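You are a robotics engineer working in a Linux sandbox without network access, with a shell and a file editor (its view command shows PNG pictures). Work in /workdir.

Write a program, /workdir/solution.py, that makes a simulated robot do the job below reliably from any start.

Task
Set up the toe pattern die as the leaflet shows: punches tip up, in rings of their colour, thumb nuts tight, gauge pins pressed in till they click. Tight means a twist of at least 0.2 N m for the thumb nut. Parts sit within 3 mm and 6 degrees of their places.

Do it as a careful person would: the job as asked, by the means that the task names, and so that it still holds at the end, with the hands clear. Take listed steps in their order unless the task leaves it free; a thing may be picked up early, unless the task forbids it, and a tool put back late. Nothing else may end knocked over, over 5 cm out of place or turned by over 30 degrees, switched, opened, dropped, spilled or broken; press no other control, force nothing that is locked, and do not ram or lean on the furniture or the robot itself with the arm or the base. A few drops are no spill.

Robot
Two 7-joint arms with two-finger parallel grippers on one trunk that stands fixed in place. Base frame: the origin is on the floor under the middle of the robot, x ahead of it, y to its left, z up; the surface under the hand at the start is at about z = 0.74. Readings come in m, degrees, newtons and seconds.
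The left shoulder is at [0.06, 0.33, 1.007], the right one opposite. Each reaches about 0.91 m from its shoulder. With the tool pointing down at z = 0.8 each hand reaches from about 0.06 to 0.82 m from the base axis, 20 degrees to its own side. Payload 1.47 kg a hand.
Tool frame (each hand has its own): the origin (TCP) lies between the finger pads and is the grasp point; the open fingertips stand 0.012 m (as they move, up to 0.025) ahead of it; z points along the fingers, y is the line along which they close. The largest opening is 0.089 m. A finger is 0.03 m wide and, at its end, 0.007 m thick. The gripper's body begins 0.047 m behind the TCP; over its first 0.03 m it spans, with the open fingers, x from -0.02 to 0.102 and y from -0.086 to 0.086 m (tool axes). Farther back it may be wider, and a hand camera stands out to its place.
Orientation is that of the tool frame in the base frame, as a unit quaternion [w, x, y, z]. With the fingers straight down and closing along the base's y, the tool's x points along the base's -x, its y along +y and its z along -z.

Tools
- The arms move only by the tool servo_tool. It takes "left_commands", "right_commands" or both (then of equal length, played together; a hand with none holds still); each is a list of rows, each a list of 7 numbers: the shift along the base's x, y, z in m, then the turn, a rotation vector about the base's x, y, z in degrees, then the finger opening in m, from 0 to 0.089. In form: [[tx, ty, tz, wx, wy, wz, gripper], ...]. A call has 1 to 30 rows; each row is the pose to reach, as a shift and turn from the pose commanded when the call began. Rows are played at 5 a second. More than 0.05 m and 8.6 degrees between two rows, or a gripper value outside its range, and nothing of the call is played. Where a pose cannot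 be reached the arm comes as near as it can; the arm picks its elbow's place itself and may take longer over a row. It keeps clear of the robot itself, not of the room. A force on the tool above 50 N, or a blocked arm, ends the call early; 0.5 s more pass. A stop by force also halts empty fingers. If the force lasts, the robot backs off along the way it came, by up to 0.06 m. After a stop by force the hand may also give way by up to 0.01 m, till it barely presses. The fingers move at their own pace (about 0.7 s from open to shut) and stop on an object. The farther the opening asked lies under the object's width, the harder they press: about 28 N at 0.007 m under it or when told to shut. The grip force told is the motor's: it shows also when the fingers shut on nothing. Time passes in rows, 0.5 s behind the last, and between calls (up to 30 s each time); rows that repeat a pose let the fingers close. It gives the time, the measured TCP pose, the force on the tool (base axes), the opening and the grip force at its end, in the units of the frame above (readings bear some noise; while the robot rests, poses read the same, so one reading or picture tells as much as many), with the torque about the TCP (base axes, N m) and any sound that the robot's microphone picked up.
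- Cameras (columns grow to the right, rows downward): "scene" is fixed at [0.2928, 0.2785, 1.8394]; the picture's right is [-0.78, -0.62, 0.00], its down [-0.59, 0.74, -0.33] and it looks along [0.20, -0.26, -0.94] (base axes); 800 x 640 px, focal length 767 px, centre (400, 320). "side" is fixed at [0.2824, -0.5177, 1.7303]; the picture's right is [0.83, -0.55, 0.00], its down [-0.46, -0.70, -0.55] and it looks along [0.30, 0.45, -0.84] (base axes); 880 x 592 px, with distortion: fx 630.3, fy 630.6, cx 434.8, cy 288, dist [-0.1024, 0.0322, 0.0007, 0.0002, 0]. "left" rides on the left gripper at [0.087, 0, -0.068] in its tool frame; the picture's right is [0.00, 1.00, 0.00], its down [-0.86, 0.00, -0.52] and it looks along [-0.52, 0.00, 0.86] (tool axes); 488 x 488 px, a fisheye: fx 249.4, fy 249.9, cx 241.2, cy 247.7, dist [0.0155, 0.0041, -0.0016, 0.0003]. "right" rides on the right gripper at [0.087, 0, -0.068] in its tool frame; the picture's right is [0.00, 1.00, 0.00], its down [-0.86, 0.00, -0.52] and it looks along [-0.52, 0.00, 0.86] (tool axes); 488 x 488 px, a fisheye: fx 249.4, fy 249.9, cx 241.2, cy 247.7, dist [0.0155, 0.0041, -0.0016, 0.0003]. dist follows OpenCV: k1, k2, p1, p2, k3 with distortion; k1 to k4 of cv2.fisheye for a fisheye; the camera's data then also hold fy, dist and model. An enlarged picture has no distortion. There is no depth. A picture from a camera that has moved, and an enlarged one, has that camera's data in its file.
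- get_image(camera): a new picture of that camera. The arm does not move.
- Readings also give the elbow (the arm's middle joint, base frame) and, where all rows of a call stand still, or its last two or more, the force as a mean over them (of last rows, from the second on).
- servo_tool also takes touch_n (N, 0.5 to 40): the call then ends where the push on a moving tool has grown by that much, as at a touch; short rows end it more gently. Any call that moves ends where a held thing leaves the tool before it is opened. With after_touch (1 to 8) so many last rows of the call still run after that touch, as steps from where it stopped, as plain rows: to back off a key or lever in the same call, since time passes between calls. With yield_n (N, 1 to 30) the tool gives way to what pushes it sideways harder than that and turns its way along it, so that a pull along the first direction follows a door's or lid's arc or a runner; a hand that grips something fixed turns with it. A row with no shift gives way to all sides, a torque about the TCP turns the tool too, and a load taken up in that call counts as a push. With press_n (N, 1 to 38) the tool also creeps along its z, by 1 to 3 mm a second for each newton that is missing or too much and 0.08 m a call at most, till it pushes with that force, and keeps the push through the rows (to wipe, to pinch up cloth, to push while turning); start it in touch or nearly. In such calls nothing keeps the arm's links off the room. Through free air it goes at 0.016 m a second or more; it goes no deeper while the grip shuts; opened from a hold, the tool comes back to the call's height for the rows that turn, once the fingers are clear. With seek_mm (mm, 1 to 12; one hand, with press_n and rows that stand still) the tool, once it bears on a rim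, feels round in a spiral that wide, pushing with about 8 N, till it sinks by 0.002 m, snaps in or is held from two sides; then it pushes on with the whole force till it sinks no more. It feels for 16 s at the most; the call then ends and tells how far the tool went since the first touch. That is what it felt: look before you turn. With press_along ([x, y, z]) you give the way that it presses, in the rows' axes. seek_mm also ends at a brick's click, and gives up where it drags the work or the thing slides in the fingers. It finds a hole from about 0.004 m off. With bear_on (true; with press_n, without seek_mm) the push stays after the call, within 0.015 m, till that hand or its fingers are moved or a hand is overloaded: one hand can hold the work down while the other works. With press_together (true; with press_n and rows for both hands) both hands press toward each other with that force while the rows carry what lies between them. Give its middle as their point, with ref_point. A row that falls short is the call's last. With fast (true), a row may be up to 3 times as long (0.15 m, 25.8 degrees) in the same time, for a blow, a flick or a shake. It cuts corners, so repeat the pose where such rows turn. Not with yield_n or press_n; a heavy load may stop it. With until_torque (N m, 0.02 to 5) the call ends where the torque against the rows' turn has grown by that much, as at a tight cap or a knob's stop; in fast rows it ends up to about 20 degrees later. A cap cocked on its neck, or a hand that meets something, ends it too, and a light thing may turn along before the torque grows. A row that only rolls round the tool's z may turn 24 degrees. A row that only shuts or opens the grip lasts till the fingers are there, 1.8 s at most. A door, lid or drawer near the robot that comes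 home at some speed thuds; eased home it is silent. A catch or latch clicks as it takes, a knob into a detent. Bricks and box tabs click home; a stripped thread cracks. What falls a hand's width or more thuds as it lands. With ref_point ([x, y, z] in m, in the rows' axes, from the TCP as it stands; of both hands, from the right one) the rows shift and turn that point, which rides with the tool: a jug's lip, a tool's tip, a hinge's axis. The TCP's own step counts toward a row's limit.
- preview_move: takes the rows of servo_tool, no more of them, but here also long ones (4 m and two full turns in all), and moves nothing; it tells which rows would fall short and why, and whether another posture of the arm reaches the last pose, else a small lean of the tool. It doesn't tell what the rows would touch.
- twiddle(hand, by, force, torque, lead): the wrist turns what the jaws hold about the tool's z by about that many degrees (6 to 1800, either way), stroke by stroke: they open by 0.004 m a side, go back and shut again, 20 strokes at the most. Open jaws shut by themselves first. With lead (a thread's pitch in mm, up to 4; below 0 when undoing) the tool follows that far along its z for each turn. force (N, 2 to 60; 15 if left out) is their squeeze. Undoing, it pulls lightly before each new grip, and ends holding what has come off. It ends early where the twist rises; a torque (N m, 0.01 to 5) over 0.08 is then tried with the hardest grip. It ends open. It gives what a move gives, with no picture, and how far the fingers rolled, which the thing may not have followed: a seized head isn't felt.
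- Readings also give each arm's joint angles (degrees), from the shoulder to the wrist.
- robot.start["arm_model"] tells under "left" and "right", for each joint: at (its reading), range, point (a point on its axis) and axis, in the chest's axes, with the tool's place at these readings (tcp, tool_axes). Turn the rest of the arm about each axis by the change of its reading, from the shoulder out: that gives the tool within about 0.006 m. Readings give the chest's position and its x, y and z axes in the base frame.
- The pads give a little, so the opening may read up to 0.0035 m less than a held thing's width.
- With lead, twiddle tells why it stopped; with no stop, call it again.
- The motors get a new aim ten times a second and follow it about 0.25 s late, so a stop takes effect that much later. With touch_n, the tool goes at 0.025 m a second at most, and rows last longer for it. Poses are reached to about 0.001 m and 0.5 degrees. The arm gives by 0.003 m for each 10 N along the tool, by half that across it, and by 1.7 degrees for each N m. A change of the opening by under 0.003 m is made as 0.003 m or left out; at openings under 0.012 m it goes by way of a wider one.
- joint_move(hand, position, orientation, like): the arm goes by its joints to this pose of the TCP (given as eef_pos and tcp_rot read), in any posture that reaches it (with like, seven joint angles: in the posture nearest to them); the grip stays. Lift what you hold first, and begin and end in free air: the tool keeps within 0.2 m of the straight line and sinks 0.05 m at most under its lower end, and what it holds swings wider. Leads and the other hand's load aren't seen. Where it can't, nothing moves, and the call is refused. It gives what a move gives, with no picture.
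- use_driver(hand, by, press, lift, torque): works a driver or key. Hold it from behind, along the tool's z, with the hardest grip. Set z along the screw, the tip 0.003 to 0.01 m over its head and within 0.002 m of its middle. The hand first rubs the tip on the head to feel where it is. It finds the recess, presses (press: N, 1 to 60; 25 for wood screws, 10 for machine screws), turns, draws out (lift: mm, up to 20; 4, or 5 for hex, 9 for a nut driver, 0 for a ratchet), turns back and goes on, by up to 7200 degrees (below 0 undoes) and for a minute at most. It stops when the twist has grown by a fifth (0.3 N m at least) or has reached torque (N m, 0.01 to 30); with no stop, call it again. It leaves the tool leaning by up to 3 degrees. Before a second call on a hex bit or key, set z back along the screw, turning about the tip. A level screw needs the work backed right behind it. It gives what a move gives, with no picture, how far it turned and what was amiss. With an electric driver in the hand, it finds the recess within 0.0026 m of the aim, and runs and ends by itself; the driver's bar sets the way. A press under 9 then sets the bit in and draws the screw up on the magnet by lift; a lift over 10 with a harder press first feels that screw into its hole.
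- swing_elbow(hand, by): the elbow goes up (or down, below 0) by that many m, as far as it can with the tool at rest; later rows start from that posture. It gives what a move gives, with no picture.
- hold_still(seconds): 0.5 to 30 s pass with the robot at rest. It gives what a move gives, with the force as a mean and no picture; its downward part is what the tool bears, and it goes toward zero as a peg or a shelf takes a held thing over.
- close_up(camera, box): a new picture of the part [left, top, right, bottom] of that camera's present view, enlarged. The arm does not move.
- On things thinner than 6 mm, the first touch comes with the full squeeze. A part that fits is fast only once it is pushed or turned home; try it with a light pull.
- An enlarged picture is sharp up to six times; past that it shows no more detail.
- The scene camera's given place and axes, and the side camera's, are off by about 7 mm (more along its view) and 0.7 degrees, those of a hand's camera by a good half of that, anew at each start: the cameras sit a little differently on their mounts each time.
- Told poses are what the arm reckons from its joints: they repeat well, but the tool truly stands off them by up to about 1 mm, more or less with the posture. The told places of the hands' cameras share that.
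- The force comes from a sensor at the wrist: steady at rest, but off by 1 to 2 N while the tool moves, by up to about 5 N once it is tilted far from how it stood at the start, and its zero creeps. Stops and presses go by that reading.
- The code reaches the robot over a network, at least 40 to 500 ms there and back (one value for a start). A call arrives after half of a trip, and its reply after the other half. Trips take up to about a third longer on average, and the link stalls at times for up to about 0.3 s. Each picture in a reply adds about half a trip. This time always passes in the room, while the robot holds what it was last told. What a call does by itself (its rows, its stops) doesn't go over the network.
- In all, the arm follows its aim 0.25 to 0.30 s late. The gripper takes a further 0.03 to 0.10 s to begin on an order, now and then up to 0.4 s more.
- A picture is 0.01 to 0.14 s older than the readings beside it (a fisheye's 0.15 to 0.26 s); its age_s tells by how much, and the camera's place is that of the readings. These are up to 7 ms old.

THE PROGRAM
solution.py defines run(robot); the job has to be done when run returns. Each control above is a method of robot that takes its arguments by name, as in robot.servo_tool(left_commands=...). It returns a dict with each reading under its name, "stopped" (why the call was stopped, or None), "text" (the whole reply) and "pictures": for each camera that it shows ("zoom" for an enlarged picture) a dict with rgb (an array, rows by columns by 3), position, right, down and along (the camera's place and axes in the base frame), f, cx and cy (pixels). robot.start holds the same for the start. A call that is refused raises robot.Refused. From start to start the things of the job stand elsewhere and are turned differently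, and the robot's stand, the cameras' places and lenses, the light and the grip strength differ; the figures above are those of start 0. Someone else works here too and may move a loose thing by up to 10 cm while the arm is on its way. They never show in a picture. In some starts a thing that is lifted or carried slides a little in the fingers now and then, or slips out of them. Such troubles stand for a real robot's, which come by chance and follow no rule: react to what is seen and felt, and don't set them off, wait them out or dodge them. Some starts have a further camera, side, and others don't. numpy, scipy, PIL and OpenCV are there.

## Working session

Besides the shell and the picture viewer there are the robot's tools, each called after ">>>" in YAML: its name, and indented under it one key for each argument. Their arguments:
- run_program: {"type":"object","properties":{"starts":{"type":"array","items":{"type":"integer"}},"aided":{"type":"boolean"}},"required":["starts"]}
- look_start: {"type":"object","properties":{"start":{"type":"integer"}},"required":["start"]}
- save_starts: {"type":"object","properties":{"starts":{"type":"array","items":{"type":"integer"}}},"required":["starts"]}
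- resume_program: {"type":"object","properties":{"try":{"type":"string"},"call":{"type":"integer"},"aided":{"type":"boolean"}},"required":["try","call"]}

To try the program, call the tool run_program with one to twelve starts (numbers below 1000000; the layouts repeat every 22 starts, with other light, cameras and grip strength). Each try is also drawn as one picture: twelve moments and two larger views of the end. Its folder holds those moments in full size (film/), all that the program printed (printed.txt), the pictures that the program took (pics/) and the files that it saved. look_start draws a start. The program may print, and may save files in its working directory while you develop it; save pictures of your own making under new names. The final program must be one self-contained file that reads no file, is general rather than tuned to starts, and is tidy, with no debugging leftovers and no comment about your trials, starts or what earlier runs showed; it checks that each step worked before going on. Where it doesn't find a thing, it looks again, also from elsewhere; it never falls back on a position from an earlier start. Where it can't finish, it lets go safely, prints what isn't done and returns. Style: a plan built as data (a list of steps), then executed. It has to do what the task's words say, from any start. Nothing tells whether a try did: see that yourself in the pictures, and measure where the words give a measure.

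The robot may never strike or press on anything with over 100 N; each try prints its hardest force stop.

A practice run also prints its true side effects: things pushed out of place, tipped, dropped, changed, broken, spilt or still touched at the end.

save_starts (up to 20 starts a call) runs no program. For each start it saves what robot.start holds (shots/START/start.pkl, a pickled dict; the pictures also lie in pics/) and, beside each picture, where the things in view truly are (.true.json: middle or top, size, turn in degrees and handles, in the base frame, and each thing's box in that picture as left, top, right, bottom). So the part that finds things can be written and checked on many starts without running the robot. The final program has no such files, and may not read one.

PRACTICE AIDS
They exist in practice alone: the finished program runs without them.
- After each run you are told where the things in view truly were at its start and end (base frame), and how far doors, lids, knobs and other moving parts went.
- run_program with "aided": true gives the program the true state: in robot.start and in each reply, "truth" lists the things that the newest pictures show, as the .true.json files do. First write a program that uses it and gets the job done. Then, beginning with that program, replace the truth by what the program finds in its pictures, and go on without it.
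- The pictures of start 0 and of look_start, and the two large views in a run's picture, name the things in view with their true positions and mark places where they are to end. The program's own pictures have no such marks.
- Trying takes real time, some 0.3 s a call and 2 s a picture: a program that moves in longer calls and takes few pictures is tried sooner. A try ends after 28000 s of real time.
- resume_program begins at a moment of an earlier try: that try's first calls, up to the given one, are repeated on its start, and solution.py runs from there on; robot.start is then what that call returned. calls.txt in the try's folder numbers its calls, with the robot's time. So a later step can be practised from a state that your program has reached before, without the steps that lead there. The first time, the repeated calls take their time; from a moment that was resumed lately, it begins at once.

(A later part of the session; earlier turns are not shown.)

```bash
cd /workdir; cat src/dev.py src/devrun.py src/cfg.py tmp/dropexp.py build.sh tmp/world.py tmp/ed.py; ls; ls runs 2>/dev/null | tail -30
```

```text
# ================================================================ development harness
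import pickle as _pickle, time as _time, os as _os, traceback as _tb

class _Proxy:
    def __init__(s, robot, n=0):
        s._r, s.n, s.start, s.Refused = robot, n, robot.start, robot.Refused
        s.t = robot.start.get('time', 0); s.truth = robot.start.get('truth')
    def __getattr__(s, name):
        f = getattr(s._r, name)
        def call(**kw):
            t = _time.time()
            r = f(**kw); s.n += 1; s.t = r.get('time', s.t); s.truth = r.get('truth') or s.truth
            h = 'left' if ('left_commands' in kw or kw.get('hand') == 'left' or kw.get('camera') == 'left') else 'right'
            opts = {k: v for k, v in kw.items() if not k.endswith('_commands')}
            if name in ('close_up', 'get_image'):
                _log(f'  #{s.n} {name} {opts}')
            else:
                extra = [l for l in r['text'].split('\n') if l.strip() and not l.startswith(('left_', 'right_', 'chest', 'time', 'left joints', 'right joints'))]
                rows = kw.get(h + '_commands', [])
                _log(f"  #{s.n} t{s.t:.0f} {name[:5]} {h[0]} {len(rows)} {opts or ''} p{np.round(np.array(r[h+'_eef_pos'])*1e3,1).tolist()} g{r[h+'_finger_gap']*1e3:.1f} F{r[h+'_wrist_force']} j{[int(v) for v in r[h+'_joint angles']]} ey{r[h+'_elbow'][1]:.2f} {extra or ''}")
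            return r
        return call

_LOG = open('log.txt', 'w')
def _log(*a):
    _LOG.write(' '.join(str(x) for x in a) + '\n'); _LOG.flush()
_print = print
def print(*a):
    _log('>>', *a)
    _print(f'#{_R.n}', *a)
_R = None
def _p6(M):
    return np.round(np.r_[M[:3, 3], Rotation.from_matrix(M[:3, :3]).as_rotvec(degrees=True)], 2).tolist()
_fit, _nfit = fit, [0]
_QUIET = [False]
def fit(views, shape, guess, doubts, *searches):
    out = _fit(views, shape, guess, doubts, *searches); view = views[0]
    if _QUIET[0]: return out
    name = next((k for k, v in SHAPES.items() if v is shape), '?'); _nfit[0] += 1
    tag = f"f{_R.n:04d}_{_nfit[0]:03d}_{name.replace(' ', '_')}"
    _log(f'    {tag} sup {out.support:.2f}/{out.shown} at {np.round(out.pose[:3,3],2).tolist()} yaw {yaw_of(out.pose):.2f} d {_p6(inverse(guess) @ out.pose)}')
    im = np.ascontiguousarray(view.picture['rgb'][..., ::-1])
    for P, c in ((guess, (255, 128, 0)), (out.pose, (0, 0, 255))):
        pts, _ = shown_outline(view, shape, P)
        if len(pts):
            for u in view.project(apply(P, pts)):
                cv2.circle(im, (int(u[0] * 16), int(u[1] * 16)), 12, c, -1, cv2.LINE_AA, 4)
    cv2.imwrite(tag + '.jpg', im, [cv2.IMWRITE_JPEG_QUALITY, 85])
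    pic = dict(view.picture); pic['rgb'] = cv2.imencode('.jpg', np.ascontiguousarray(pic['rgb']), [cv2.IMWRITE_JPEG_QUALITY, 97, cv2.IMWRITE_JPEG_SAMPLING_FACTOR, cv2.IMWRITE_JPEG_SAMPLING_FACTOR_444])[1]
    _pickle.dump(dict(pic=pic, corr=inverse(view.told) @ view.pose, screens=view.screens, kind=name, guess=guess, doubts=doubts, searches=searches, out=tuple(out)), open(tag + '.pkl', 'wb'))
    return out
_move = Arm.move
def _move2(self, *a, **k):
    try:
        return _move(self, *a, **k)
    finally:
        _log('      aim err', np.round(self.coordinates(self.pose, self.aim[3]) - self.aim, 1).tolist())
Arm.move = _move2

_choose = Planner.move
def _choose2(self, things, goal):
    t = _time.process_time()
    g, p = _choose(self, things, goal)
    _log(f'  -- choose {g.thing.kind} at {np.round(g.thing.pose[:3,3],1).tolist()} {g.arm.side} att {np.round(attitude_of(g.thing.pose @ g.grip.tool)).tolist()} gap {g.grip.gap:.0f}/{g.opening:.0f} cost {g.cost:.1f} {"" if p is goal else "STOPOVER " + str((np.round(p.poses[0][:3,3]).tolist(), stance_of(p.poses[0])))} cpu {_time.process_time()-t:.1f}')
    return g, p
Planner.move = _choose2
_setting = Job.let_down
def _let_down(self, arm, goal, target, drop):
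    _log(f'  -- let_down target {np.round(target[:3,3],2).tolist()} drop {drop:.1f} att {np.round(attitude_of(target @ inverse(arm.hold)),1).tolist()} hold {_p6(arm.hold)}')
    return _setting(self, arm, goal, target, drop)
Job.let_down = _let_down
_survey = Job.survey
def _survey2(self, attempt):
    try:
        return _survey(self, attempt)
    finally:
        for t in self.bench.things:
            _log(f'      {t.kind} {np.round(t.pose[:3,3],1).tolist()} yaw {yaw_of(t.pose):.1f} {"placed" if t.step else ""}')
Job.survey = _survey2

def _plain(o, memo):
    if id(o) in memo: return ('@ref', id(o))
    if isinstance(o, (Job, Arm, Bench, Thing, Linkage)):
        memo[id(o)] = 1
        return ('@obj', id(o), type(o).__name__, {k: _plain(v, memo) for k, v in vars(o).items() if k not in ('robot', 'turns')})
    if isinstance(o, Step): return ('@step', PLAN.index(o))
    if isinstance(o, list): return [_plain(v, memo) for v in o]
    return o
def _build(o, memo, robot):
    if isinstance(o, tuple) and o and isinstance(o[0], str):
        if o[0] == '@ref': return memo[o[1]]
        if o[0] == '@step': return PLAN[o[1]]
        if o[0] == '@obj':
            x = memo[o[1]] = object.__new__(globals()[o[2]])
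            for k, v in o[3].items(): setattr(x, k, _build(v, memo, robot))
            if o[2] in ('Arm', 'Job'): x.robot = robot
            return x
    if isinstance(o, list): return [_build(v, memo, robot) for v in o]
    return o
def _save(job, k):
    _pickle.dump((_R.n, _plain(job, {})), open(f'state{k}.pkl', 'wb'))
    _log(f'==== state {k} at call {_R.n}, real {_time.time()-_T0:.0f} s, cpu {_time.process_time():.0f} s')
_T0 = _time.time()
_play = Arm.play
_look_round = Job.look_round
def _look2(self, place, size, turn):
    _R.truth = []
    views = _look_round(self, place, size, turn); out = []
    for k, v in enumerate(views):
        pic = dict(v.picture); pic['rgb'] = cv2.imencode('.png', np.ascontiguousarray(pic['rgb']))[1]
        out.append(dict(pic=pic, corr=inverse(v.told) @ v.pose, screens=v.screens))
    _pickle.dump(dict(views=out, kind=self.last.kind, place=place, size=size, things=[(t.kind, t.pose, t.doubt, bool(t.step)) for t in self.bench.things], truth=_R.truth), open(f'look{_R.n:04d}.pkl', 'wb'))
    return views
Job.look_round = _look2
_sightings = Bench.sightings
def _sightings2(self, kind, views, guesses):
    _QUIET[0] = True
    try: out = _sightings(self, kind, views, guesses)
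    finally: _QUIET[0] = False
    ims = [np.ascontiguousarray(v.picture['rgb'][..., ::-1]) for v in views]
    for k, (score, t) in enumerate(out[:3]):
        _log(f'  -- sighting {kind} {score:.2f} at {np.round(t.centre, 1).tolist()} tilt {tilt_of(t.pose):.0f} yaw {yaw_of(t.pose):.0f}')
        for im, v in zip(ims, views):
            pts = shown_outline(v, t.shape, t.pose)[0]
            if len(pts) and k == 0:
                for u in v.project(apply(t.pose, pts))[::2]: cv2.circle(im, (int(u[0] * 16), int(u[1] * 16)), 12, (0, 0, 255), -1, cv2.LINE_AA, 4)
    cv2.imwrite(f's{_R.n:04d}.jpg', np.hstack([cv2.resize(im, (488, 488)) for im in ims]))
    return out
Bench.sightings = _sightings2
_search = Job.search
def _search2(self, kind, places):
    ok = _search(self, kind, places)
    if ok:
        t = self.bench.things[-1]; print('found', kind, np.round(t.centre).tolist(), 'tilt', round(tilt_of(t.pose))); _save(self, f'f{_R.n}')
    return ok
Job.search = _search2
def run(robot):
    global _R
    _R = robot = _Proxy(robot)
    try:
        try:
            if RESUME:
                robot.n, st = _pickle.load(open(f'/workdir/runs/{RESUME[0]}/state{RESUME[1]}.pkl', 'rb'))
                job = _build(st, {}, robot); job.turns = cycle((10, -35, 45, -10))
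            else:
                job = Job(robot); job.persist(job.find_die); job.persist(job.survey)
            while job.steps_left() and PLAN.index(job.steps_left()[0]) < STOP:
                _save(job, f'{PLAN.index(job.steps_left()[0]):02d}')
                job.carry_out(job.steps_left()[0])
        except Impasse as e:
            print('Giving up:', e)
            with suppress(Impasse): job.persist(lambda _: job.free_hands())
        with suppress(Impasse): job.persist(job.withdraw)
        print(f'ENDED at step {PLAN.index(job.steps_left()[0])}' if job.steps_left() else 'DONE', f't={robot.t:.0f}')
    except Exception:
        print(_tb.format_exc()[-700:])
RESUME=None; STOP=30; PDROP={'backing plate':0.3,'punch holder':0.3,'spring':0.4,'gauge pin':0.6,'thumb nut':0.4}

_rng = np.random.default_rng()
_dropped = set()
_put = Job.put
def _put2(self, arm, goal):
    k = PLAN.index(self.steps_left()[0])
    arm.fuse = None
    if k not in _dropped and _rng.random() < PDROP.get(arm.load.kind, 0.4):
        arm.fuse = _rng.random()
    _dropped.add(k)
    return _put(self, arm, goal)
Job.put = _put2
_move3 = Arm.move
def _move4(self, *poses, **k):
    if self.load and getattr(self, 'fuse', None) is not None and len(poses) > 3:
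        aims = self.course(poses, 16); aims += aims[-1:] * 4
        n = int(self.fuse * (len(aims) - 2)); self.fuse = None
        aims = aims[:n + 2]
        while len(aims) > 20:
            self.play(aims[:12]); aims = aims[12:]; n -= 12
        start, back = self.aim, self.aimed[:3, :3].T
        rows = [[*(aim[:3] - start[:3]) / 1000, *Rotation.from_matrix(pose_of(aim)[:3, :3] @ back).as_rotvec(degrees=True), 0 if i < n else min(89, self.gap + 7) / 1000] for i, aim in enumerate(aims)]
        self.read(self.robot.servo_tool(**{self.side + "_commands": np.array(rows).tolist()}))
        self.take_aim(); self.opening = self.gap
        thing, self.load = self.load, None
        thing.pose = self.pose @ self.hold
        raise Setback(f"FORCED drop of the {thing.kind} at {np.round(thing.pose[:3, 3]).tolist()}")
    return _move3(self, *poses, **k)
Arm.move = _move4
#!/bin/bash
# usage: build.sh [extra dev files...]
cd /workdir; for f in src/p[1-9]_*.py "$@"; do cat $f; done > solution.py; python3 -m pyflakes solution.py 2>/dev/null; python3 -c "import ast;ast.parse(open('solution.py').read())"
import sys,pickle,json,glob,time; sys.path.insert(0,'.')
exec(''.join(open(f).read() for f in sorted(glob.glob('src/p[1-9]*.py'))))
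import time as _time, pickle as _pickle
_s=open('src/devrun.py').read(); exec(_s[:_s.index('def _save')])
EXTRA={5:[('punch holder',at(661,337,760,21)),('thumb nut',at(514.6,-281,740))],17:[('thumb nut',at(741,-496,740))]}
def world(run,k='00'):
    n,st=pickle.load(open(glob.glob(f'runs/{run}/state{k}.pkl')[0],'rb')); job=_build(st,{},None)
    if run.startswith('017'): job.bench.things+=[Thing(a,b,1.5) for a,b in EXTRA.get(int(run.split('start')[1]),[])]
    b=job.bench; b.tried=[]; b.mirages=[]
    for t in b.things: t.astray=getattr(t,'astray',False); t.fast=getattr(t,'fast',False)
    return job
def goal_of(job,step):
    h=HANDLING[step.kind]
    return Goal(turned_round(step.kind, job.seat(step, h.rest)), h.drop - h.rest, h.mouth - h.rest, job.bench.one(h.guide), step)
def plan(job,step):
    b=job.bench; out=[]; goal=goal_of(job,step)
    for _ in range(7):
        things=b.loose(step.kind)
        try: g,pl=job.planner().move([t for t in things if t.astray] or things,goal)
        except Setback:
            return out+['NONE'],None
        st=job.planner().setting(g.arm,g.thing,inverse(g.grip.tool),g.grip.gap,pl); th=g.thing
        a=attitude_of(th.pose@g.grip.tool)[1]; c=attitude_of(st.pose@g.grip.tool)[1]
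        out.append(f"{th.kind[:2]}{g.arm.side[0].upper()}{a:.0f}>{c:.0f}/{st.drop:.0f}"+('E' if g.grip.gap!=th.shape.width else '')+('n' if g.opening<open_gap(g.grip.gap) else '')+(f"({g.cost:.0f})" if g.cost>20 else '')+('' if pl is goal else '[bed]' if stance_of(pl.poses[0]) else '[hole]' if pl.guide else '[stand]'))
        if b.in_block(th): b.holes.add(min(SLOTS, key=lambda slot: apart(b.one("block").pose @ at(*slot), th.pose)))
        th.pose,th.step,th.astray,th.doubt=pl.poses[0],pl.step,not pl.guide,0
        if pl is goal: return out,th
    return out+['LOOP'],None
if __name__=='__main__':
    for run in sys.argv[1:]:
        t=time.time(); job=world(run); print(run,' '.join(' '.join(plan(job,s)[0]) for s in PLAN),f'{time.time()-t:.0f}s',flush=True)
def sub(f,a,b):
    f='/workdir/src/'+f; s=open(f).read(); assert s.count(a)==1,(f,a,s.count(a)); open(f,'w').write(s.replace(a,b))
def between(f,a,b,new):
    f='/workdir/src/'+f; s=open(f).read(); i=s.index(a); j=s.index(b,i) if b else len(s); open(f,'w').write(s[:i]+new+s[j:])
P1,P2,P3,P4,PS,P5,P6,P7='p1_geometry.py p2_vision.py p3_arm.py p4_bench.py p4_search.py p5_planner.py p6_job.py p7_main.py'.split()
build.sh
lib_dev.py
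mont.py
pics
runs
shots
solution.py
src
src_v1
src_v2
src_v3
start0
tmp
020_start33
020_start35
020_start39
020_start43
021_start43
022_start43
023_start44
023_start45
024_start1002
024_start1003
024_start1005
024_start1008
024_start1011
024_start1014
024_start1017
024_start1020
025_start1002
025_start1008
025_start1011
025_start1017
026_start2002
026_start2003
026_start2004
026_start2005
026_start2006
026_start2007
026_start2008
026_start2009
026_start2010
026_start2011
```

```bash
cd /workdir/runs; for s in 2002 2010; do echo "=== $s"; grep -nE ">>|-- sighting|==== state f" 026_start$s/log.txt | cut -c1-170 | head -60; done
```

```text
=== 2002
264:>> Setback: FORCED drop of the medium punch at [612.0, -61.0, 826.0]
274:  -- sighting medium punch 0.59 at [603.4, -78.7, 801.9] tilt 0 yaw -0
275:  -- sighting medium punch 0.33 at [602.8, -78.5, 806.8] tilt 54 yaw -38
276:  -- sighting medium punch 0.31 at [599.9, -76.3, 792.8] tilt 120 yaw 139
284:  -- sighting medium punch 0.73 at [603.3, -78.7, 801.9] tilt 0 yaw 0
285:>> found medium punch [603.0, -79.0, 802.0] tilt 0
286:==== state f110 at call 110, real 312 s, cpu 28 s
338:>> Setback: FORCED drop of the medium punch at [571.0, -174.0, 761.0]
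352:  -- sighting medium punch 0.48 at [568.0, -185.1, 760.0] tilt 0 yaw -0
353:  -- sighting medium punch 0.40 at [608.9, -240.1, 804.1] tilt 120 yaw -86
354:  -- sighting medium punch 0.35 at [608.1, -240.1, 805.3] tilt 123 yaw -86
362:  -- sighting medium punch 0.76 at [568.2, -185.0, 759.9] tilt 0 yaw 0
363:>> found medium punch [568.0, -185.0, 760.0] tilt 0
364:==== state f152 at call 152, real 379 s, cpu 37 s
411:>> Setback: FORCED drop of the medium punch at [587.0, -222.0, 804.0]
423:  -- sighting medium punch 0.67 at [582.6, -244.6, 778.1] tilt 0 yaw 0
424:  -- sighting medium punch 0.24 at [625.7, -225.2, 762.2] tilt 90 yaw 103
425:  -- sighting medium punch 0.24 at [623.5, -225.6, 762.2] tilt 90 yaw 93
433:  -- sighting medium punch 0.69 at [582.4, -244.8, 778.1] tilt 0 yaw 0
434:>> found medium punch [582.0, -245.0, 778.0] tilt 0
435:==== state f189 at call 189, real 442 s, cpu 44 s
666:>> Setback: FORCED drop of the small punch at [621.0, -94.0, 837.0]
676:  -- sighting small punch 0.31 at [617.4, -118.7, 780.1] tilt 0 yaw 0
677:  -- sighting small punch 0.25 at [571.8, -32.7, 764.0] tilt 90 yaw 89
678:  -- sighting small punch 0.19 at [604.4, -28.7, 802.0] tilt 0 yaw -0
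686:  -- sighting small punch 0.46 at [617.4, -118.6, 780.0] tilt 0 yaw -0
687:>> found small punch [617.0, -119.0, 780.0] tilt 0
688:==== state f326 at call 326, real 651 s, cpu 58 s
785:>> Setback: the small punch is not where it should be
795:  -- sighting small punch 0.04 at [611.5, -393.9, 826.5] tilt 0 yaw 0
796:  -- sighting small punch 0.03 at [626.7, -350.6, 778.4] tilt 0 yaw -0
797:  -- sighting small punch 0.03 at [610.7, -307.2, 765.4] tilt 0 yaw 0
897:>> Setback: the small punch is not where it should be
907:  -- sighting small punch 0.23 at [553.2, -386.8, 762.1] tilt 90 yaw -92
908:  -- sighting small punch 0.18 at [552.3, -386.9, 762.2] tilt 90 yaw -88
909:  -- sighting small punch 0.17 at [554.0, -386.8, 762.2] tilt 90 yaw -95
917:  -- sighting small punch 0.06 at [552.7, -387.8, 762.1] tilt 90 yaw -93
918:  -- sighting small punch 0.01 at [552.2, -387.5, 762.1] tilt 90 yaw 91
1022:>> Setback: the small punch is not where it should be
1032:  -- sighting small punch 0.25 at [554.1, -387.9, 762.3] tilt 90 yaw -91
1033:  -- sighting small punch 0.06 at [532.6, -323.4, 762.2] tilt 90 yaw 92
1034:  -- sighting small punch 0.03 at [585.0, -339.0, 762.3] tilt 90 yaw -147
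1042:  -- sighting small punch 0.08 at [552.7, -387.7, 762.3] tilt 90 yaw -88
1043:  -- sighting small punch 0.05 at [552.7, -387.1, 762.3] tilt 90 yaw 91
1150:>> Setback: the small punch is not where it should be
1160:  -- sighting small punch 0.18 at [554.1, -387.4, 762.4] tilt 90 yaw -94
1161:  -- sighting small punch 0.05 at [610.2, -307.0, 765.4] tilt 0 yaw 0
1162:  -- sighting small punch 0.03 at [579.5, -404.3, 762.4] tilt 90 yaw -4
1259:>> Setback: FORCED drop of the small punch at [572.0, -211.0, 778.0]
1273:  -- sighting small punch 0.22 at [628.8, -277.7, 762.4] tilt 90 yaw -89
1274:  -- sighting small punch 0.21 at [571.0, -225.5, 765.3] tilt 0 yaw 0
1275:  -- sighting small punch 0.13 at [610.5, -280.8, 762.3] tilt 90 yaw -86
1283:  -- sighting small punch -0.02 at [632.2, -277.0, 762.4] tilt 90 yaw 96
1284:  -- sighting small punch -0.13 at [630.8, -278.3, 762.4] tilt 90 yaw -92
1292:  -- sighting small punch 0.48 at [571.0, -224.8, 765.3] tilt 0 yaw 0
1293:>> found small punch [571.0, -225.0, 765.0] tilt 0
1294:==== state f505 at call 505, real 968 s, cpu 128 s
1376:>> Setback: the spring is not where it should be
1386:  -- sighting spring 0.85 at [732.9, -20.2, 748.2] tilt 0 yaw 0
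1387:  -- sighting spring 0.40 at [731.2, -18.3, 750.6] tilt 90 yaw 155
=== 2010
233:>> Setback: FORCED drop of the large punch at [581.0, -180.0, 802.0]
245:  -- sighting large punch 0.74 at [575.4, -190.6, 759.9] tilt 0 yaw 0
246:  -- sighting large punch 0.22 at [618.3, -117.3, 784.0] tilt 0 yaw -0
247:  -- sighting large punch 0.13 at [610.7, -153.0, 786.0] tilt 90 yaw -2
255:  -- sighting large punch 0.87 at [575.2, -190.4, 759.8] tilt 0 yaw 0
256:>> found large punch [575.0, -190.0, 760.0] tilt 0
257:==== state f96 at call 96, real 269 s, cpu 27 s
343:>> Setback: FORCED drop of the medium punch at [519.0, -254.0, 769.0]
357:  -- sighting medium punch 0.65 at [511.0, -270.8, 760.0] tilt 0 yaw -0
358:  -- sighting medium punch 0.31 at [533.7, -278.9, 744.0] tilt 90 yaw -21
359:  -- sighting medium punch 0.30 at [532.4, -281.9, 743.9] tilt 90 yaw -16
367:  -- sighting medium punch 0.60 at [511.3, -270.5, 760.0] tilt 0 yaw 0
368:>> found medium punch [511.0, -270.0, 760.0] tilt 0
369:==== state f154 at call 154, real 361 s, cpu 35 s
532:>> Setback: FORCED drop of the small punch at [601.0, -151.0, 838.0]
542:  -- sighting small punch 0.14 at [570.6, -75.8, 763.9] tilt 90 yaw -89
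543:  -- sighting small punch 0.12 at [601.9, -227.6, 749.0] tilt 117 yaw -90
544:  -- sighting small punch 0.10 at [641.8, -81.6, 764.0] tilt 90 yaw 82
757:>> Setback: the small punch is not where it should be
767:  -- sighting small punch 0.31 at [476.8, -456.3, 761.8] tilt 90 yaw -108
768:  -- sighting small punch 0.31 at [477.2, -456.4, 761.8] tilt 90 yaw -107
769:  -- sighting small punch 0.17 at [555.4, -467.3, 761.0] tilt 123 yaw -107
777:  -- sighting small punch 0.07 at [477.5, -456.2, 761.8] tilt 90 yaw 75
778:  -- sighting small punch 0.07 at [475.2, -456.0, 761.9] tilt 90 yaw -105
878:>> Setback: the small punch is not where it should be
888:  -- sighting small punch 0.26 at [476.6, -455.9, 761.8] tilt 90 yaw -108
889:  -- sighting small punch 0.25 at [476.6, -455.9, 761.8] tilt 90 yaw -108
890:  -- sighting small punch 0.19 at [447.1, -448.1, 761.8] tilt 90 yaw -114
898:  -- sighting small punch 0.10 at [476.6, -456.3, 761.8] tilt 90 yaw -109
899:  -- sighting small punch 0.04 at [475.9, -455.6, 761.8] tilt 90 yaw 73
907:  -- sighting small punch 0.08 at [446.4, -447.6, 761.8] tilt 90 yaw -109
908:  -- sighting small punch 0.02 at [447.3, -447.5, 761.8] tilt 90 yaw 66
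1015:>> Setback: the small punch is not where it should be
1025:  -- sighting small punch 0.26 at [477.0, -455.8, 761.7] tilt 90 yaw -105
1026:  -- sighting small punch 0.21 at [476.6, -455.7, 761.7] tilt 90 yaw -111
1027:  -- sighting small punch 0.16 at [551.1, -427.5, 761.7] tilt 90 yaw -115
1035:  -- sighting small punch 0.10 at [476.7, -456.5, 761.7] tilt 90 yaw -106
1036:  -- sighting small punch 0.05 at [476.8, -455.8, 761.7] tilt 90 yaw 74
1140:>> Setback: the small punch is not where it should be
1150:  -- sighting small punch 0.27 at [477.7, -456.4, 761.8] tilt 90 yaw -109
1151:  -- sighting small punch 0.21 at [447.7, -448.4, 761.8] tilt 90 yaw -113
1152:  -- sighting small punch 0.16 at [478.1, -455.8, 761.7] tilt 90 yaw 74
1160:  -- sighting small punch 0.11 at [476.4, -456.5, 761.8] tilt 90 yaw -107
1161:  -- sighting small punch 0.07 at [476.5, -455.8, 761.8] tilt 90 yaw 70
1169:  -- sighting small punch 0.05 at [447.4, -448.4, 761.8] tilt 90 yaw -109
1170:  -- sighting small punch 0.00 at [448.6, -448.1, 761.8] tilt 90 yaw 67
1274:>> Setback: the small punch is not where it should be
1284:  -- sighting small punch 0.29 at [476.9, -455.8, 761.7] tilt 90 yaw -108
1285:  -- sighting small punch 0.29 at [476.6, -455.7, 761.7] tilt 90 yaw -110
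1286:  -- sighting small punch 0.14 at [547.0, -476.3, 761.7] tilt 90 yaw -107
1294:  -- sighting small punch 0.09 at [476.2, -456.1, 761.7] tilt 90 yaw -112
1295:  -- sighting small punch 0.07 at [477.7, -456.0, 761.7] tilt 90 yaw 74
1430:>> Setback: the small punch is not where it should be
1440:  -- sighting small punch 0.27 at [477.6, -455.5, 761.7] tilt 90 yaw -110
1441:  -- sighting small punch 0.18 at [525.7, -469.6, 761.7] tilt 90 yaw -105
1442:  -- sighting small punch 0.11 at [547.4, -476.1, 761.8] tilt 90 yaw -115
1450:  -- sighting small punch 0.10 at [477.3, -456.3, 761.7] tilt 90 yaw -106
1451:  -- sighting small punch 0.06 at [475.9, -455.4, 761.7] tilt 90 yaw 72
1459:  -- sighting small punch 0.03 at [525.3, -470.0, 761.7] tilt 90 yaw -110
1460:  -- sighting small punch 0.02 at [523.9, -469.1, 761.7] tilt 90 yaw 70
```

```bash
cd /workdir/runs; sed -n '28,75p' 026_start2002/log.txt | grep -vE "aim err|^  #" | cut -c1-150; echo ...; sed -n '686,790p' 026_start2002/log.txt | grep -vE "aim err" | cut -c1-190
```

```text
    f0017_005_die sup 0.97/188 at [622.55, -12.27, 735.85] yaw 0.32 d [-3.34, -0.54, -4.15, -0.22, -0.01, -0.18]
    f0017_006_die sup 0.88/188 at [626.43, -10.19, 736.1] yaw 0.34 d [0.56, 1.51, -3.9, -0.2, -0.25, -0.16]
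    f0017_007_die sup 0.98/188 at [623.47, -13.01, 736.36] yaw 0.20 d [-2.42, -1.29, -3.64, -0.33, 0.01, -0.31]
    f0017_008_die sup 0.98/199 at [623.45, -9.51, 740.14] yaw 0.12 d [-0.04, 0.04, 0.14, -0.13, -0.2, -0.06]
    f0017_009_die sup 0.97/188 at [623.61, -9.51, 739.84] yaw 0.21 d [0.12, 0.04, -0.16, -0.09, -0.09, 0.03]
    f0017_010_die sup 0.88/188 at [623.5, -9.66, 740.02] yaw 0.23 d [0.01, -0.12, 0.02, -0.1, -0.11, 0.05]
    f0017_011_die sup 0.99/186 at [623.48, -9.49, 740.01] yaw 0.14 d [-0.01, 0.05, 0.01, -0.17, -0.11, -0.04]
    f0026_012_die sup 0.88/188 at [627.07, -12.99, 739.79] yaw 0.17 d [3.56, -3.46, -0.21, -0.06, -0.45, -0.0]
    f0026_013_die sup 0.98/188 at [627.65, -8.53, 739.36] yaw 0.10 d [4.16, 1.01, -0.64, 0.22, 0.18, -0.07]
    f0026_014_die sup 0.87/199 at [622.97, -8.26, 739.55] yaw 0.12 d [-0.52, 1.29, -0.45, -0.28, 0.1, -0.05]
    f0026_015_die sup 0.98/188 at [627.77, -7.91, 740.58] yaw 0.25 d [4.29, 1.62, 0.58, 0.26, 0.09, 0.08]
    f0026_016_die sup 0.88/188 at [625.45, -10.36, 740.17] yaw 0.11 d [0.06, 0.01, 0.17, -0.03, -0.13, 0.03]
    f0026_017_die sup 0.98/188 at [625.3, -10.59, 739.9] yaw 0.04 d [-0.08, -0.23, -0.1, -0.08, 0.14, -0.04]
    f0026_018_die sup 0.86/199 at [625.39, -10.23, 740.19] yaw 0.08 d [0.0, 0.14, 0.19, -0.14, -0.18, -0.0]
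    f0026_019_die sup 0.98/188 at [625.38, -10.16, 740.21] yaw 0.09 d [-0.01, 0.21, 0.21, -0.01, 0.06, 0.01]
    f0029_020_leaflet sup 0.98/84 at [763.66, -39.99, 740.93] yaw -1.16 d [-6.78, -29.82, 0.93, -0.73, -0.65, -1.23]
    f0029_021_leaflet sup 0.96/75 at [764.43, -36.94, 740.02] yaw -0.42 d [-6.0, -26.78, 0.02, 0.5, 0.73, -0.5]
    f0029_022_block sup 0.92/144 at [571.42, -306.27, 740.44] yaw 0.44 d [-0.58, -0.27, 0.44, 0.07, -0.04, 0.44]
    f0029_023_block sup 0.65/144 at [571.32, -290.78, 740.14] yaw 0.47 d [-0.68, -14.78, 0.14, 0.04, -0.03, 0.47]
    f0029_024_block sup 0.61/144 at [571.69, -323.5, 739.71] yaw 0.56 d [-0.31, 12.5, -0.29, 0.11, -0.01, 0.56]
    f0029_025_stripper_plate sup 0.97/336 at [537.76, 283.75, 759.45] yaw 27.13 d [-0.33, -0.13, -0.55, -0.0, -0.01, 2.13]
    f0029_026_stripper_plate sup 0.42/336 at [546.56, 266.77, 759.72] yaw 27.15 d [-0.38, 12.06, -0.28, -0.01, -0.0, 2.15]
    f0029_027_stripper_plate sup 0.41/336 at [528.9, 301.14, 759.84] yaw 27.19 d [-0.15, -11.91, -0.16, -0.01, -0.0, 2.19]
    f0029_028_stripper_plate sup 0.48/336 at [538.08, 284.54, 741.9] yaw 26.54 d [-0.55, -1.35, 1.9, 0.02, -0.03, 1.54]
    f0029_029_stripper_plate sup 0.26/336 at [548.07, 268.63, 740.73] yaw 27.21 d [0.93, 11.29, 0.73, 0.03, -0.01, 2.21]
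    f0029_030_stripper_plate sup 0.34/336 at [519.21, 321.23, 740.31] yaw 28.17 d [-1.29, 8.58, 0.31, 0.07, -0.02, 3.17]
    f0029_031_backing_plate sup 0.91/160 at [618.13, 324.99, 759.06] yaw 27.22 d [-0.31, -0.97, -0.94, 0.02, 0.18, 2.22]
    f0029_032_backing_plate sup 0.60/160 at [627.93, 306.12, 758.88] yaw 27.20 d [1.55, 8.23, -1.12, -0.02, 0.17, 2.2]
    f0029_033_backing_plate sup 0.54/160 at [608.69, 343.62, 758.71] yaw 27.16 d [-0.13, -11.39, -1.29, -0.0, 0.19, 2.16]
    f0029_034_backing_plate sup 0.52/119 at [170.22, -360.68, 740.39] yaw 0.28 d [0.22, -2.68, 0.39, -0.04, -0.04, 0.28]
...
  -- sighting small punch 0.46 at [617.4, -118.6, 780.0] tilt 0 yaw -0
>> found small punch [617.0, -119.0, 780.0] tilt 0
==== state f326 at call 326, real 651 s, cpu 58 s
  -- choose small punch at [617.4, -118.6, 760.0] right att [-90.0, -0.0, -0.0] gap 8/20 cost 11.2  cpu 3.1
  #327 t697 servo r 20  p[617.3, -122.3, 874.2] g20.4 F[0.0, -0.3, -0.2] j[21, 29, -1, 93, 0, 57, 24] ey-0.26 
  #328 t701 servo r 14  p[617.2, -123.4, 852.4] g20.4 F[0.0, -0.1, 0.1] j[33, 31, -15, 94, 9, 55, 104] ey-0.24 
  #329 close_up {'camera': 'right', 'box': [212, 210, 268, 298]}
    f0329_140_small_punch sup 0.77/168 at [617.05, -118.72, 760.02] yaw -0.00 d [-0.31, -0.09, 0.04, -0.04, -0.08, -0.0]
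  #330 t703 servo r 2  p[617.3, -124.2, 830.2] g20.4 F[0.1, -0.2, -0.1] j[32, 33, -15, 95, 10, 52, 103] ey-0.23 
  #331 t706 servo r 6 {'touch_n': 5} p[617.4, -123.9, 808.1] g20.4 F[0.1, -0.1, -0.1] j[32, 35, -14, 96, 11, 49, 103] ey-0.23 
  #332 t707 servo r 3  p[617.4, -123.8, 808.1] g8.0 F[0.1, -0.2, 0.0] j[32, 35, -14, 96, 11, 49, 103] ey-0.23 
  #333 t709 servo r 3  p[616.8, -123.9, 830.1] g8.0 F[-0.1, -0.3, -0.1] j[32, 33, -15, 95, 10, 52, 103] ey-0.23 
  #334 t713 servo r 17  p[636.4, -33.1, 851.5] g8.0 F[-0.2, -0.3, -0.4] j[29, 41, -3, 76, 2, 61, 55] ey-0.22 
  #335 close_up {'camera': 'right', 'box': [180, 224, 303, 381]}
    f0335_141_small_punch sup 0.63/126 at [632.02, -30.72, 802.81] yaw -29.91 d [-0.03, -0.05, -0.59, -0.27, -0.35, 0.0]
  #336 close_up {'camera': 'right', 'box': [93, 153, 382, 353]}
    f0336_142_punch_holder sup 0.86/267 at [618.65, -10.42, 764.43] yaw 0.19 d [0.76, -0.05, 0.43, -0.13, 0.16, 0.11]
  -- let_down target [632.72, -30.38, 764.43] drop 5.5 att [-29.8, -0.5, 0.1] hold [-4.66, 0.05, 48.08, 126.95, -126.95, -0.13]
  #337 t716 servo r 5 {'touch_n': 6} p[637.0, -33.4, 834.1] g8.0 F[0.0, -0.4, -0.5] j[29, 43, -2, 77, 2, 60, 55] ey-0.22 
  #338 t718 servo r 3  p[637.1, -33.3, 833.6] g8.0 F[0.0, -0.2, -0.4] j[29, 43, -2, 77, 2, 60, 55] ey-0.22 
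  #339 t720 servo r 8 {'touch_n': 5} p[636.9, -33.1, 828.5] g8.0 F[-0.5, -0.2, -0.4] j[29, 43, -2, 77, 2, 59, 55] ey-0.22 ["stopped in row 5 (right hand): the force on the tool changed by as
  #340 t721 servo r 3  p[636.1, -33.2, 834.4] g8.0 F[-0.1, -0.2, -0.4] j[29, 42, -2, 77, 2, 60, 55] ey-0.22 
  #341 t724 servo r 8 {'touch_n': 5} p[636.5, -32.9, 818.4] g8.0 F[-0.2, -0.2, -0.1] j[29, 44, -2, 77, 3, 58, 55] ey-0.21 
  #342 t725 servo r 3  p[636.6, -32.8, 818.6] g12.8 F[-0.1, -0.1, 0.0] j[29, 44, -2, 77, 2, 58, 55] ey-0.21 
  #343 t727 servo r 4  p[636.0, -32.3, 863.6] g12.8 F[0.0, -0.1, -0.3] j[29, 41, -3, 75, 2, 63, 55] ey-0.22 
  #344 close_up {'camera': 'right', 'box': [194, 190, 289, 310]}
    f0344_143_small_punch sup 0.55/132 at [632.14, -30.09, 762.8] yaw 60.08 d [0.34, -0.06, -1.2, -0.19, 0.12, -0.0]
  #345 t729 servo r 1  p[636.2, -32.6, 873.5] g12.8 F[-0.2, -0.2, -0.4] j[29, 40, -3, 74, 2, 65, 55] ey-0.22 
  #346 t731 servo r 8  p[636.5, -29.0, 874.1] g12.8 F[-0.1, -0.3, -0.2] j[24, 41, 4, 73, -2, 66, 18] ey-0.23 
  #347 close_up {'camera': 'right', 'box': [186, 175, 298, 308]}
    f0347_144_small_punch sup 0.56/135 at [632.51, -30.54, 762.48] yaw 60.08 d [0.14, -0.6, -1.52, -0.69, -0.06, 0.0]
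==== state 11 at call 347, real 684 s, cpu 62 s
  -- choose small punch at [571.2, -266.8, 745.1] right att [0.0, -0.0, -0.0] gap 8/20 cost 7.6  cpu 0.8
  #348 t736 servo r 9  p[571.0, -267.5, 838.8] g20.0 F[-0.1, -0.1, -0.3] j[8, 17, -1, 116, 0, 45, 6] ey-0.31 
  #349 close_up {'camera': 'right', 'box': [81, 132, 458, 364]}
    f0349_145_block sup 0.92/133 at [571.42, -306.57, 740.06] yaw 0.23 d [0.04, 0.18, -0.07, -0.04, 0.07, -0.07]
  #350 close_up {'camera': 'right', 'box': [214, 207, 264, 287]}
    f0350_146_large_punch sup 0.40/126 at [573.58, -266.5, 744.89] yaw 0.23 d [2.31, 0.06, -0.16, 0.21, -0.01, -0.0]
    f0350_147_medium_punch sup 0.54/130 at [572.71, -266.54, 744.9] yaw 0.23 d [1.45, 0.02, -0.16, -0.03, 0.1, 0.0]
    f0350_148_small_punch sup 0.93/138 at [571.36, -266.51, 745.03] yaw 0.23 d [0.1, 0.06, -0.03, 0.01, -0.04, 0.0]
  #351 t738 servo r 2  p[571.6, -266.3, 815.3] g20.0 F[-0.1, -0.4, -0.3] j[8, 20, -1, 117, 0, 42, 6] ey-0.31 
  #352 t740 servo r 6 {'touch_n': 5} p[571.4, -266.3, 793.2] g20.0 F[-0.2, -0.3, -0.1] j[8, 22, -1, 118, 0, 39, 6] ey-0.31 
  #353 t742 servo r 3  p[571.5, -266.3, 793.5] g8.0 F[-0.2, -0.3, -0.1] j[8, 22, -1, 118, 0, 39, 6] ey-0.31 
  #354 t743 servo r 3  p[571.1, -266.3, 814.9] g8.0 F[-0.3, -0.1, -0.3] j[8, 20, -1, 117, 0, 41, 6] ey-0.31 
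  #355 t750 servo r 30  p[604.0, 10.1, 853.0] g8.0 F[-0.2, -0.3, -0.2] j[22, 40, 13, 79, -9, 61, -22] ey-0.23 
  #356 t752 servo r 2  p[603.9, 10.0, 853.0] g8.0 F[-0.2, -0.3, -0.3] j[22, 40, 13, 79, -9, 61, -22] ey-0.23 
  #357 close_up {'camera': 'right', 'box': [178, 217, 305, 375]}
    f0357_149_small_punch sup 0.77/140 at [604.46, 8.23, 804.68] yaw 60.16 d [-1.09, -1.27, 0.15, 0.39, 0.56, 0.0]
  #358 close_up {'camera': 'right', 'box': [127, 78, 359, 360]}
    f0358_150_punch_holder sup 0.86/279 at [618.61, -9.95, 764.58] yaw 0.11 d [0.71, 0.43, 0.58, 0.11, -0.01, 0.03]
  -- let_down target [604.57, 10.03, 764.61] drop 0.0 att [60.3, 0.9, -0.4] hold [-1.54, 1.27, 48.47, -179.6, -0.36, -1.18]
  #359 t755 servo r 5 {'touch_n': 6} p[604.0, 11.6, 835.1] g8.0 F[-0.2, -0.2, -0.4] j[22, 41, 13, 81, -10, 57, -22] ey-0.23 
  #360 t756 servo r 3  p[603.8, 11.2, 834.1] g8.0 F[-0.1, -0.3, -0.2] j[22, 41, 13, 81, -10, 57, -22] ey-0.23 
  #361 t759 servo r 10 {'touch_n': 5} p[604.2, 11.4, 812.9] g8.0 F[-0.2, -0.3, -0.2] j[22, 43, 12, 81, -10, 55, -22] ey-0.23 
  #362 t761 servo r 3  p[604.2, 11.4, 813.1] g12.8 F[-0.2, -0.1, -0.1] j[22, 43, 12, 81, -10, 55, -22] ey-0.23 
  #363 t763 servo r 4  p[604.2, 11.4, 858.4] g12.8 F[-0.1, -0.2, -0.3] j[22, 39, 13, 79, -9, 60, -22] ey-0.23 
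  #364 close_up {'camera': 'right', 'box': [193, 193, 291, 314]}
    f0364_151_small_punch sup 0.81/130 at [604.74, 9.32, 762.46] yaw 60.08 d [0.2, -0.9, -1.54, 0.06, -0.18, 0.0]
==== state 12 at call 364, real 709 s, cpu 63 s
  -- choose small punch at [611.6, -346.4, 745.1] right att [0.0, -0.0, -0.0] gap 8/20 cost 6.8  cpu 0.6
  #365 t765 servo r 1  p[603.5, 11.8, 873.2] g12.8 F[-0.3, -0.2, -0.4] j[22, 38, 13, 78, -9, 62, -22] ey-0.23 
  #366 t768 servo r 12  p[606.5, -346.4, 838.4] g19.6 F[0.1, -0.3, -0.2] j[0, 23, -2, 108, 1, 48, -3] ey-0.33 
  #367 close_up {'camera': 'right', 'box': [30, 180, 383, 386]}
    f0367_152_block sup 0.89/124 at [571.43, -306.42, 740.41] yaw 0.34 d [0.01, 0.15, 0.36, 0.01, 0.13, 0.12]
  #368 close_up {'camera': 'right', 'box': [214, 200, 266, 281]}
    f0368_153_large_punch sup 0.17/126 at [611.27, -344.67, 745.45] yaw 0.34 d [-0.4, 1.51, 0.03, 0.03, 0.04, -0.0]
    f0368_154_medium_punch sup 0.25/132 at [613.96, -348.17, 745.29] yaw 0.34 d [2.27, -2.0, -0.13, 0.15, -0.03, -0.0]
    f0368_155_small_punch sup 0.30/138 at [609.55, -342.97, 745.55] yaw 0.34 d [-2.11, 3.23, 0.13, 0.14, -0.03, -0.0]
  #369 t771 servo r 1  p[605.9, -346.3, 873.1] g19.6 F[-0.4, 0.1, -0.5] j[0, 20, -2, 106, 1, 53, -2] ey-0.33 
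  #370 t773 servo r 8  p[607.7, -349.3, 873.7] g19.6 F[-0.2, -0.1, -0.3] j[-4, 20, 2, 106, -1, 53, -41] ey-0.34 
  #371 close_up {'camera': 'right', 'box': [212, 180, 269, 256]}
    f0371_156_large_punch sup 0.22/129 at [614.74, -346.94, 745.33] yaw 0.34 d [3.06, -0.77, -0.08, -0.02, -0.01, 0.0]
    f0371_157_medium_punch sup 0.28/134 at [614.7, -348.16, 745.38] yaw 0.34 d [3.02, -2.0, -0.03, 0.23, 0.19, 0.0]
    f0371_158_small_punch sup 0.27/139 at [611.07, -345.89, 745.43] yaw 0.34 d [-0.6, 0.29, 0.01, -0.05, 0.0, 0.0]
  #372 t778 servo r 14  p[608.0, -342.9, 873.2] g19.6 F[-0.1, -0.3, -0.2] j[6, 20, -8, 106, 3, 53, 35] ey-0.32 
  #373 close_up {'camera': 'right', 'box': [212, 180, 269, 256]}
    f0373_159_large_punch sup 0.28/127 at [610.68, -344.97, 745.48] yaw 0.35 d [-0.98, 1.22, 0.07, -0.16, 0.12, -0.0]
    f0373_160_medium_punch sup 0.27/135 at [614.71, -343.38, 745.4] yaw 0.35 d [3.06, 2.78, -0.02, 0.11, -0.13, 0.0]
    f0373_161_small_punch sup 0.29/140 at [614.39, -344.28, 745.37] yaw 0.35 d [2.73, 1.88, -0.04, 0.28, -0.2, 0.0]
>> Setback: the small punch is not where it should be
  #374 t780 servo r 3  p[608.0, -342.9, 873.2] g24.8 F[0.0, -0.4, -0.2] j[6, 20, -8, 106, 3, 53, 35] ey-0.32 
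  #375 t782 servo l 3  p[490.0, 259.7, 1039.7] g88.8 F[-0.4, 0.4, 0.0] j[0, -29, 9, 143, 0, 35, 10] ey0.32 
  #376 t784 servo r 9  p[611.6, -346.6, 900.2] g88.8 F[-0.3, -0.1, -0.2] j[11, 19, -14, 103, 5, 57, 75] ey-0.32 
  #377 close_up {'camera': 'right', 'box': [144, 109, 359, 303]}
```

```bash
cd /workdir/runs; ls 026_start2002 | grep -vE "^f[0-9]|^look|^s[0-9]|^state"; ls 026_start2002/pics | head -5;  ls 026_start2002/pics | wc -l; head -c 1500 026_start2002/calls.txt
```

```text
calls.txt
film
film.png
log.txt
pics
printed.txt
solution.py
000_left.json
000_left.png
000_right.json
000_right.png
000_scene.json
520
1 1.8 s joint_move
2 3.2 s joint_move
3 4.6 s joint_move
4 9.5 s servo_tool
5 12.4 s servo_tool
6 17.4 s servo_tool
7 20.3 s servo_tool
8 20.7 s get_image
9 21.2 s get_image
10 28.8 s servo_tool
11 29.1 s close_up
12 33.5 s servo_tool
13 33.8 s close_up
14 38.1 s servo_tool
15 38.5 s close_up
16 43.3 s servo_tool
17 43.8 s close_up
18 48.0 s servo_tool
19 52.2 s servo_tool
20 52.5 s close_up
21 56.8 s servo_tool
22 57.1 s close_up
23 61.4 s servo_tool
24 61.8 s close_up
25 66.5 s servo_tool
26 66.8 s close_up
27 71.3 s servo_tool
28 71.6 s get_image
29 72.1 s get_image
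30 84.6 s close_up
31 85.2 s close_up
32 86.0 s close_up
33 86.7 s close_up
34 89.6 s servo_tool
35 89.9 s close_up
36 93.6 s servo_tool
37 97.5 s servo_tool
38 97.8 s close_up
39 99.4 s servo_tool
40 101.6 s servo_tool
41 103.2 s servo_tool
42 104.7 s servo_tool
43 111.7 s servo_tool
44 113.4 s servo_tool
45 113.8 s close_up
46 114.4 s close_up
47 116.5 s servo_tool
48 118.0 s servo_tool
49 123.5 s servo_tool
50 125.2 s servo_tool
51 126.8 s servo_tool
52 127.2 s close_up
53 129.3 s servo_tool
54 133.6 s servo_tool
55 133.9 s close_up
56 135.7 s servo_tool
57 137.8 s servo_tool
58 139.7 s servo_tool
59 142.0 s servo_tool
60 149.1 s servo_tool
61 151.4 s servo_tool
62 151.8 s close_up
63 152.4 s close_up
64 154.5 s servo_tool
65 156.0 s servo_tool
66 161.8 s servo_tool
67 163.4 s servo_tool
68 165.9 s servo_tool
69 166.3 s close_up
70 167.9 s servo_tool
71 172.5 s servo_tool
72 175.2 s servo_tool
73 175.5 s clo
```

```bash
cd /workdir/runs; grep -nE "f0035_" 026_start2002/log.txt | cut -c1-130; grep -n -m1 -A32 "f0035_.*block" 026_start2002/log.txt | tail -14 | cut -c1-100; sed -n '1,140p' 026_start2002/log.txt | grep -E "^      [a-z]+ (punch|pin)"; ls 026_start2002/f0035* | head -3; cat ../mont.py
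```

```text
99:    f0035_051_block sup 0.86/144 at [571.36, -307.06, 739.79] yaw 0.35 d [-0.06, -0.79, -0.21, -0.01, 0.03, -0.09]
100:    f0035_052_medium_punch sup 0.83/130 at [532.54, -386.81, 744.66] yaw 0.35 d [0.69, 0.48, -0.13, 0.25, -0.41, 0.0]
101:    f0035_053_small_punch sup 0.93/139 at [532.43, -347.35, 744.74] yaw 0.35 d [0.83, -0.06, -0.05, -0.41, -0.36, -0.0]
102:    f0035_054_small_punch sup 0.80/138 at [532.39, -307.48, 744.76] yaw 0.35 d [1.03, -0.18, -0.03, -0.26, -1.03, 0.0]
103:    f0035_055_small_punch sup 0.84/139 at [531.93, -267.35, 744.75] yaw 0.35 d [0.81, -0.05, -0.05, 0.01, -0.86, 0.0]
104:    f0035_056_medium_punch sup 0.80/130 at [531.72, -227.74, 744.67] yaw 0.35 d [0.85, -0.44, -0.12, -0.32, -0.53, 0.0]
105:    f0035_057_small_punch sup 0.75/138 at [571.93, -386.25, 744.75] yaw 0.35 d [0.09, 0.8, -0.05, 0.86, 0.56, -0.0]
106:    f0035_058_medium_punch sup 0.82/134 at [572.44, -346.71, 744.71] yaw 0.35 d [0.83, 0.34, -0.09, 0.14, -0.52, -0.0]
107:    f0035_059_large_punch sup 0.76/126 at [571.97, -307.43, 744.67] yaw 0.35 d [0.61, -0.38, -0.12, -0.68, -0.24, -0.0]
108:    f0035_060_small_punch sup 0.63/139 at [572.03, -266.13, 744.74] yaw 0.36 d [0.92, 0.92, -0.06, 1.37, -1.07, -0.0]
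109:    f0035_061_small_punch sup 0.45/139 at [571.62, -227.81, 744.73] yaw 0.35 d [0.74, -0.76, -0.06, -0.38, -0.61, 0.0]
110:    f0035_062_gauge_pin sup 0.92/108 at [610.72, -387.82, 744.48] yaw 0.36 d [-1.13, -1.0, -0.31, -0.97, 0.58, 0.0]
111:    f0035_063_small_punch sup 0.46/147 at [609.56, -349.07, 744.93] yaw 0.35 d [-2.06, -2.25, 0.14, 0.19, -0.1, -0.0]
112:    f0035_064_small_punch sup 0.37/145 at [611.99, -306.22, 744.8] yaw 0.35 d [0.63, 0.59, 0.01, 0.69, -0.31, -0.0]
113:    f0035_065_medium_punch sup 0.72/143 at [611.22, -267.34, 744.69] yaw 0.35 d [0.1, -0.53, -0.1, -0.73, -0.16, -0.0]
114:    f0035_066_gauge_pin sup 0.60/108 at [609.87, -225.23, 744.55] yaw 0.34 d [-0.99, 1.59, -0.25, 1.47, 0.98, 0.0]
118-      lug [618.1, -148.4, 740.0] yaw 0.1 
119-      lug [617.7, 127.6, 740.0] yaw 0.1 
120-      leaflet [763.7, -40.0, 740.0] yaw -1.2 
121-      block [571.4, -307.1, 739.8] yaw 0.4 
122-      stripper plate [537.8, 283.7, 760.0] yaw 27.1 
123-      backing plate [618.1, 325.0, 760.0] yaw 27.2 
124-      punch holder [697.8, 365.8, 760.0] yaw 27.2 
125-      rack [618.1, 325.0, 740.0] yaw 27.2 
126-      rail [587.5, 384.6, 740.0] yaw 27.2 
127-      rail [648.8, 265.4, 740.0] yaw 27.2 
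128-      thumb nut [412.4, -169.9, 740.0] yaw -0.0 
129-      spring [719.8, 17.5, 740.0] yaw -0.0 
130-      spring [685.8, -156.6, 740.0] yaw -0.0 
131-      thumb nut [670.9, -458.1, 740.0] yaw 0.0 
      small punch [531.6, -347.3, 744.8] yaw 0.4 
      gauge pin [611.8, -386.8, 744.8] yaw 0.4 
      small punch [531.1, -267.3, 744.8] yaw 0.4 
      medium punch [531.9, -387.3, 744.8] yaw 0.4 
      medium punch [571.6, -347.1, 744.8] yaw 0.4 
      medium punch [530.9, -227.3, 744.8] yaw 0.4 
      small punch [531.4, -307.3, 744.8] yaw 0.4 
      large punch [571.4, -307.1, 744.8] yaw 0.4 
      small punch [571.9, -387.1, 744.8] yaw 0.4 
026_start2002/f0035_051_block.jpg
026_start2002/f0035_051_block.pkl
026_start2002/f0035_052_medium_punch.jpg
import sys,glob; from lib_dev import *
d=sys.argv[1]; fs=[]
for pat in sys.argv[4:]: fs+=sorted(glob.glob(f'runs/{d}*/{pat}*.jpg') if '/' not in d else glob.glob(f'{d}/{pat}*.jpg'))
montage(fs,'tmp/a.png',int(sys.argv[2]),float(sys.argv[3])); print(len(fs))
```

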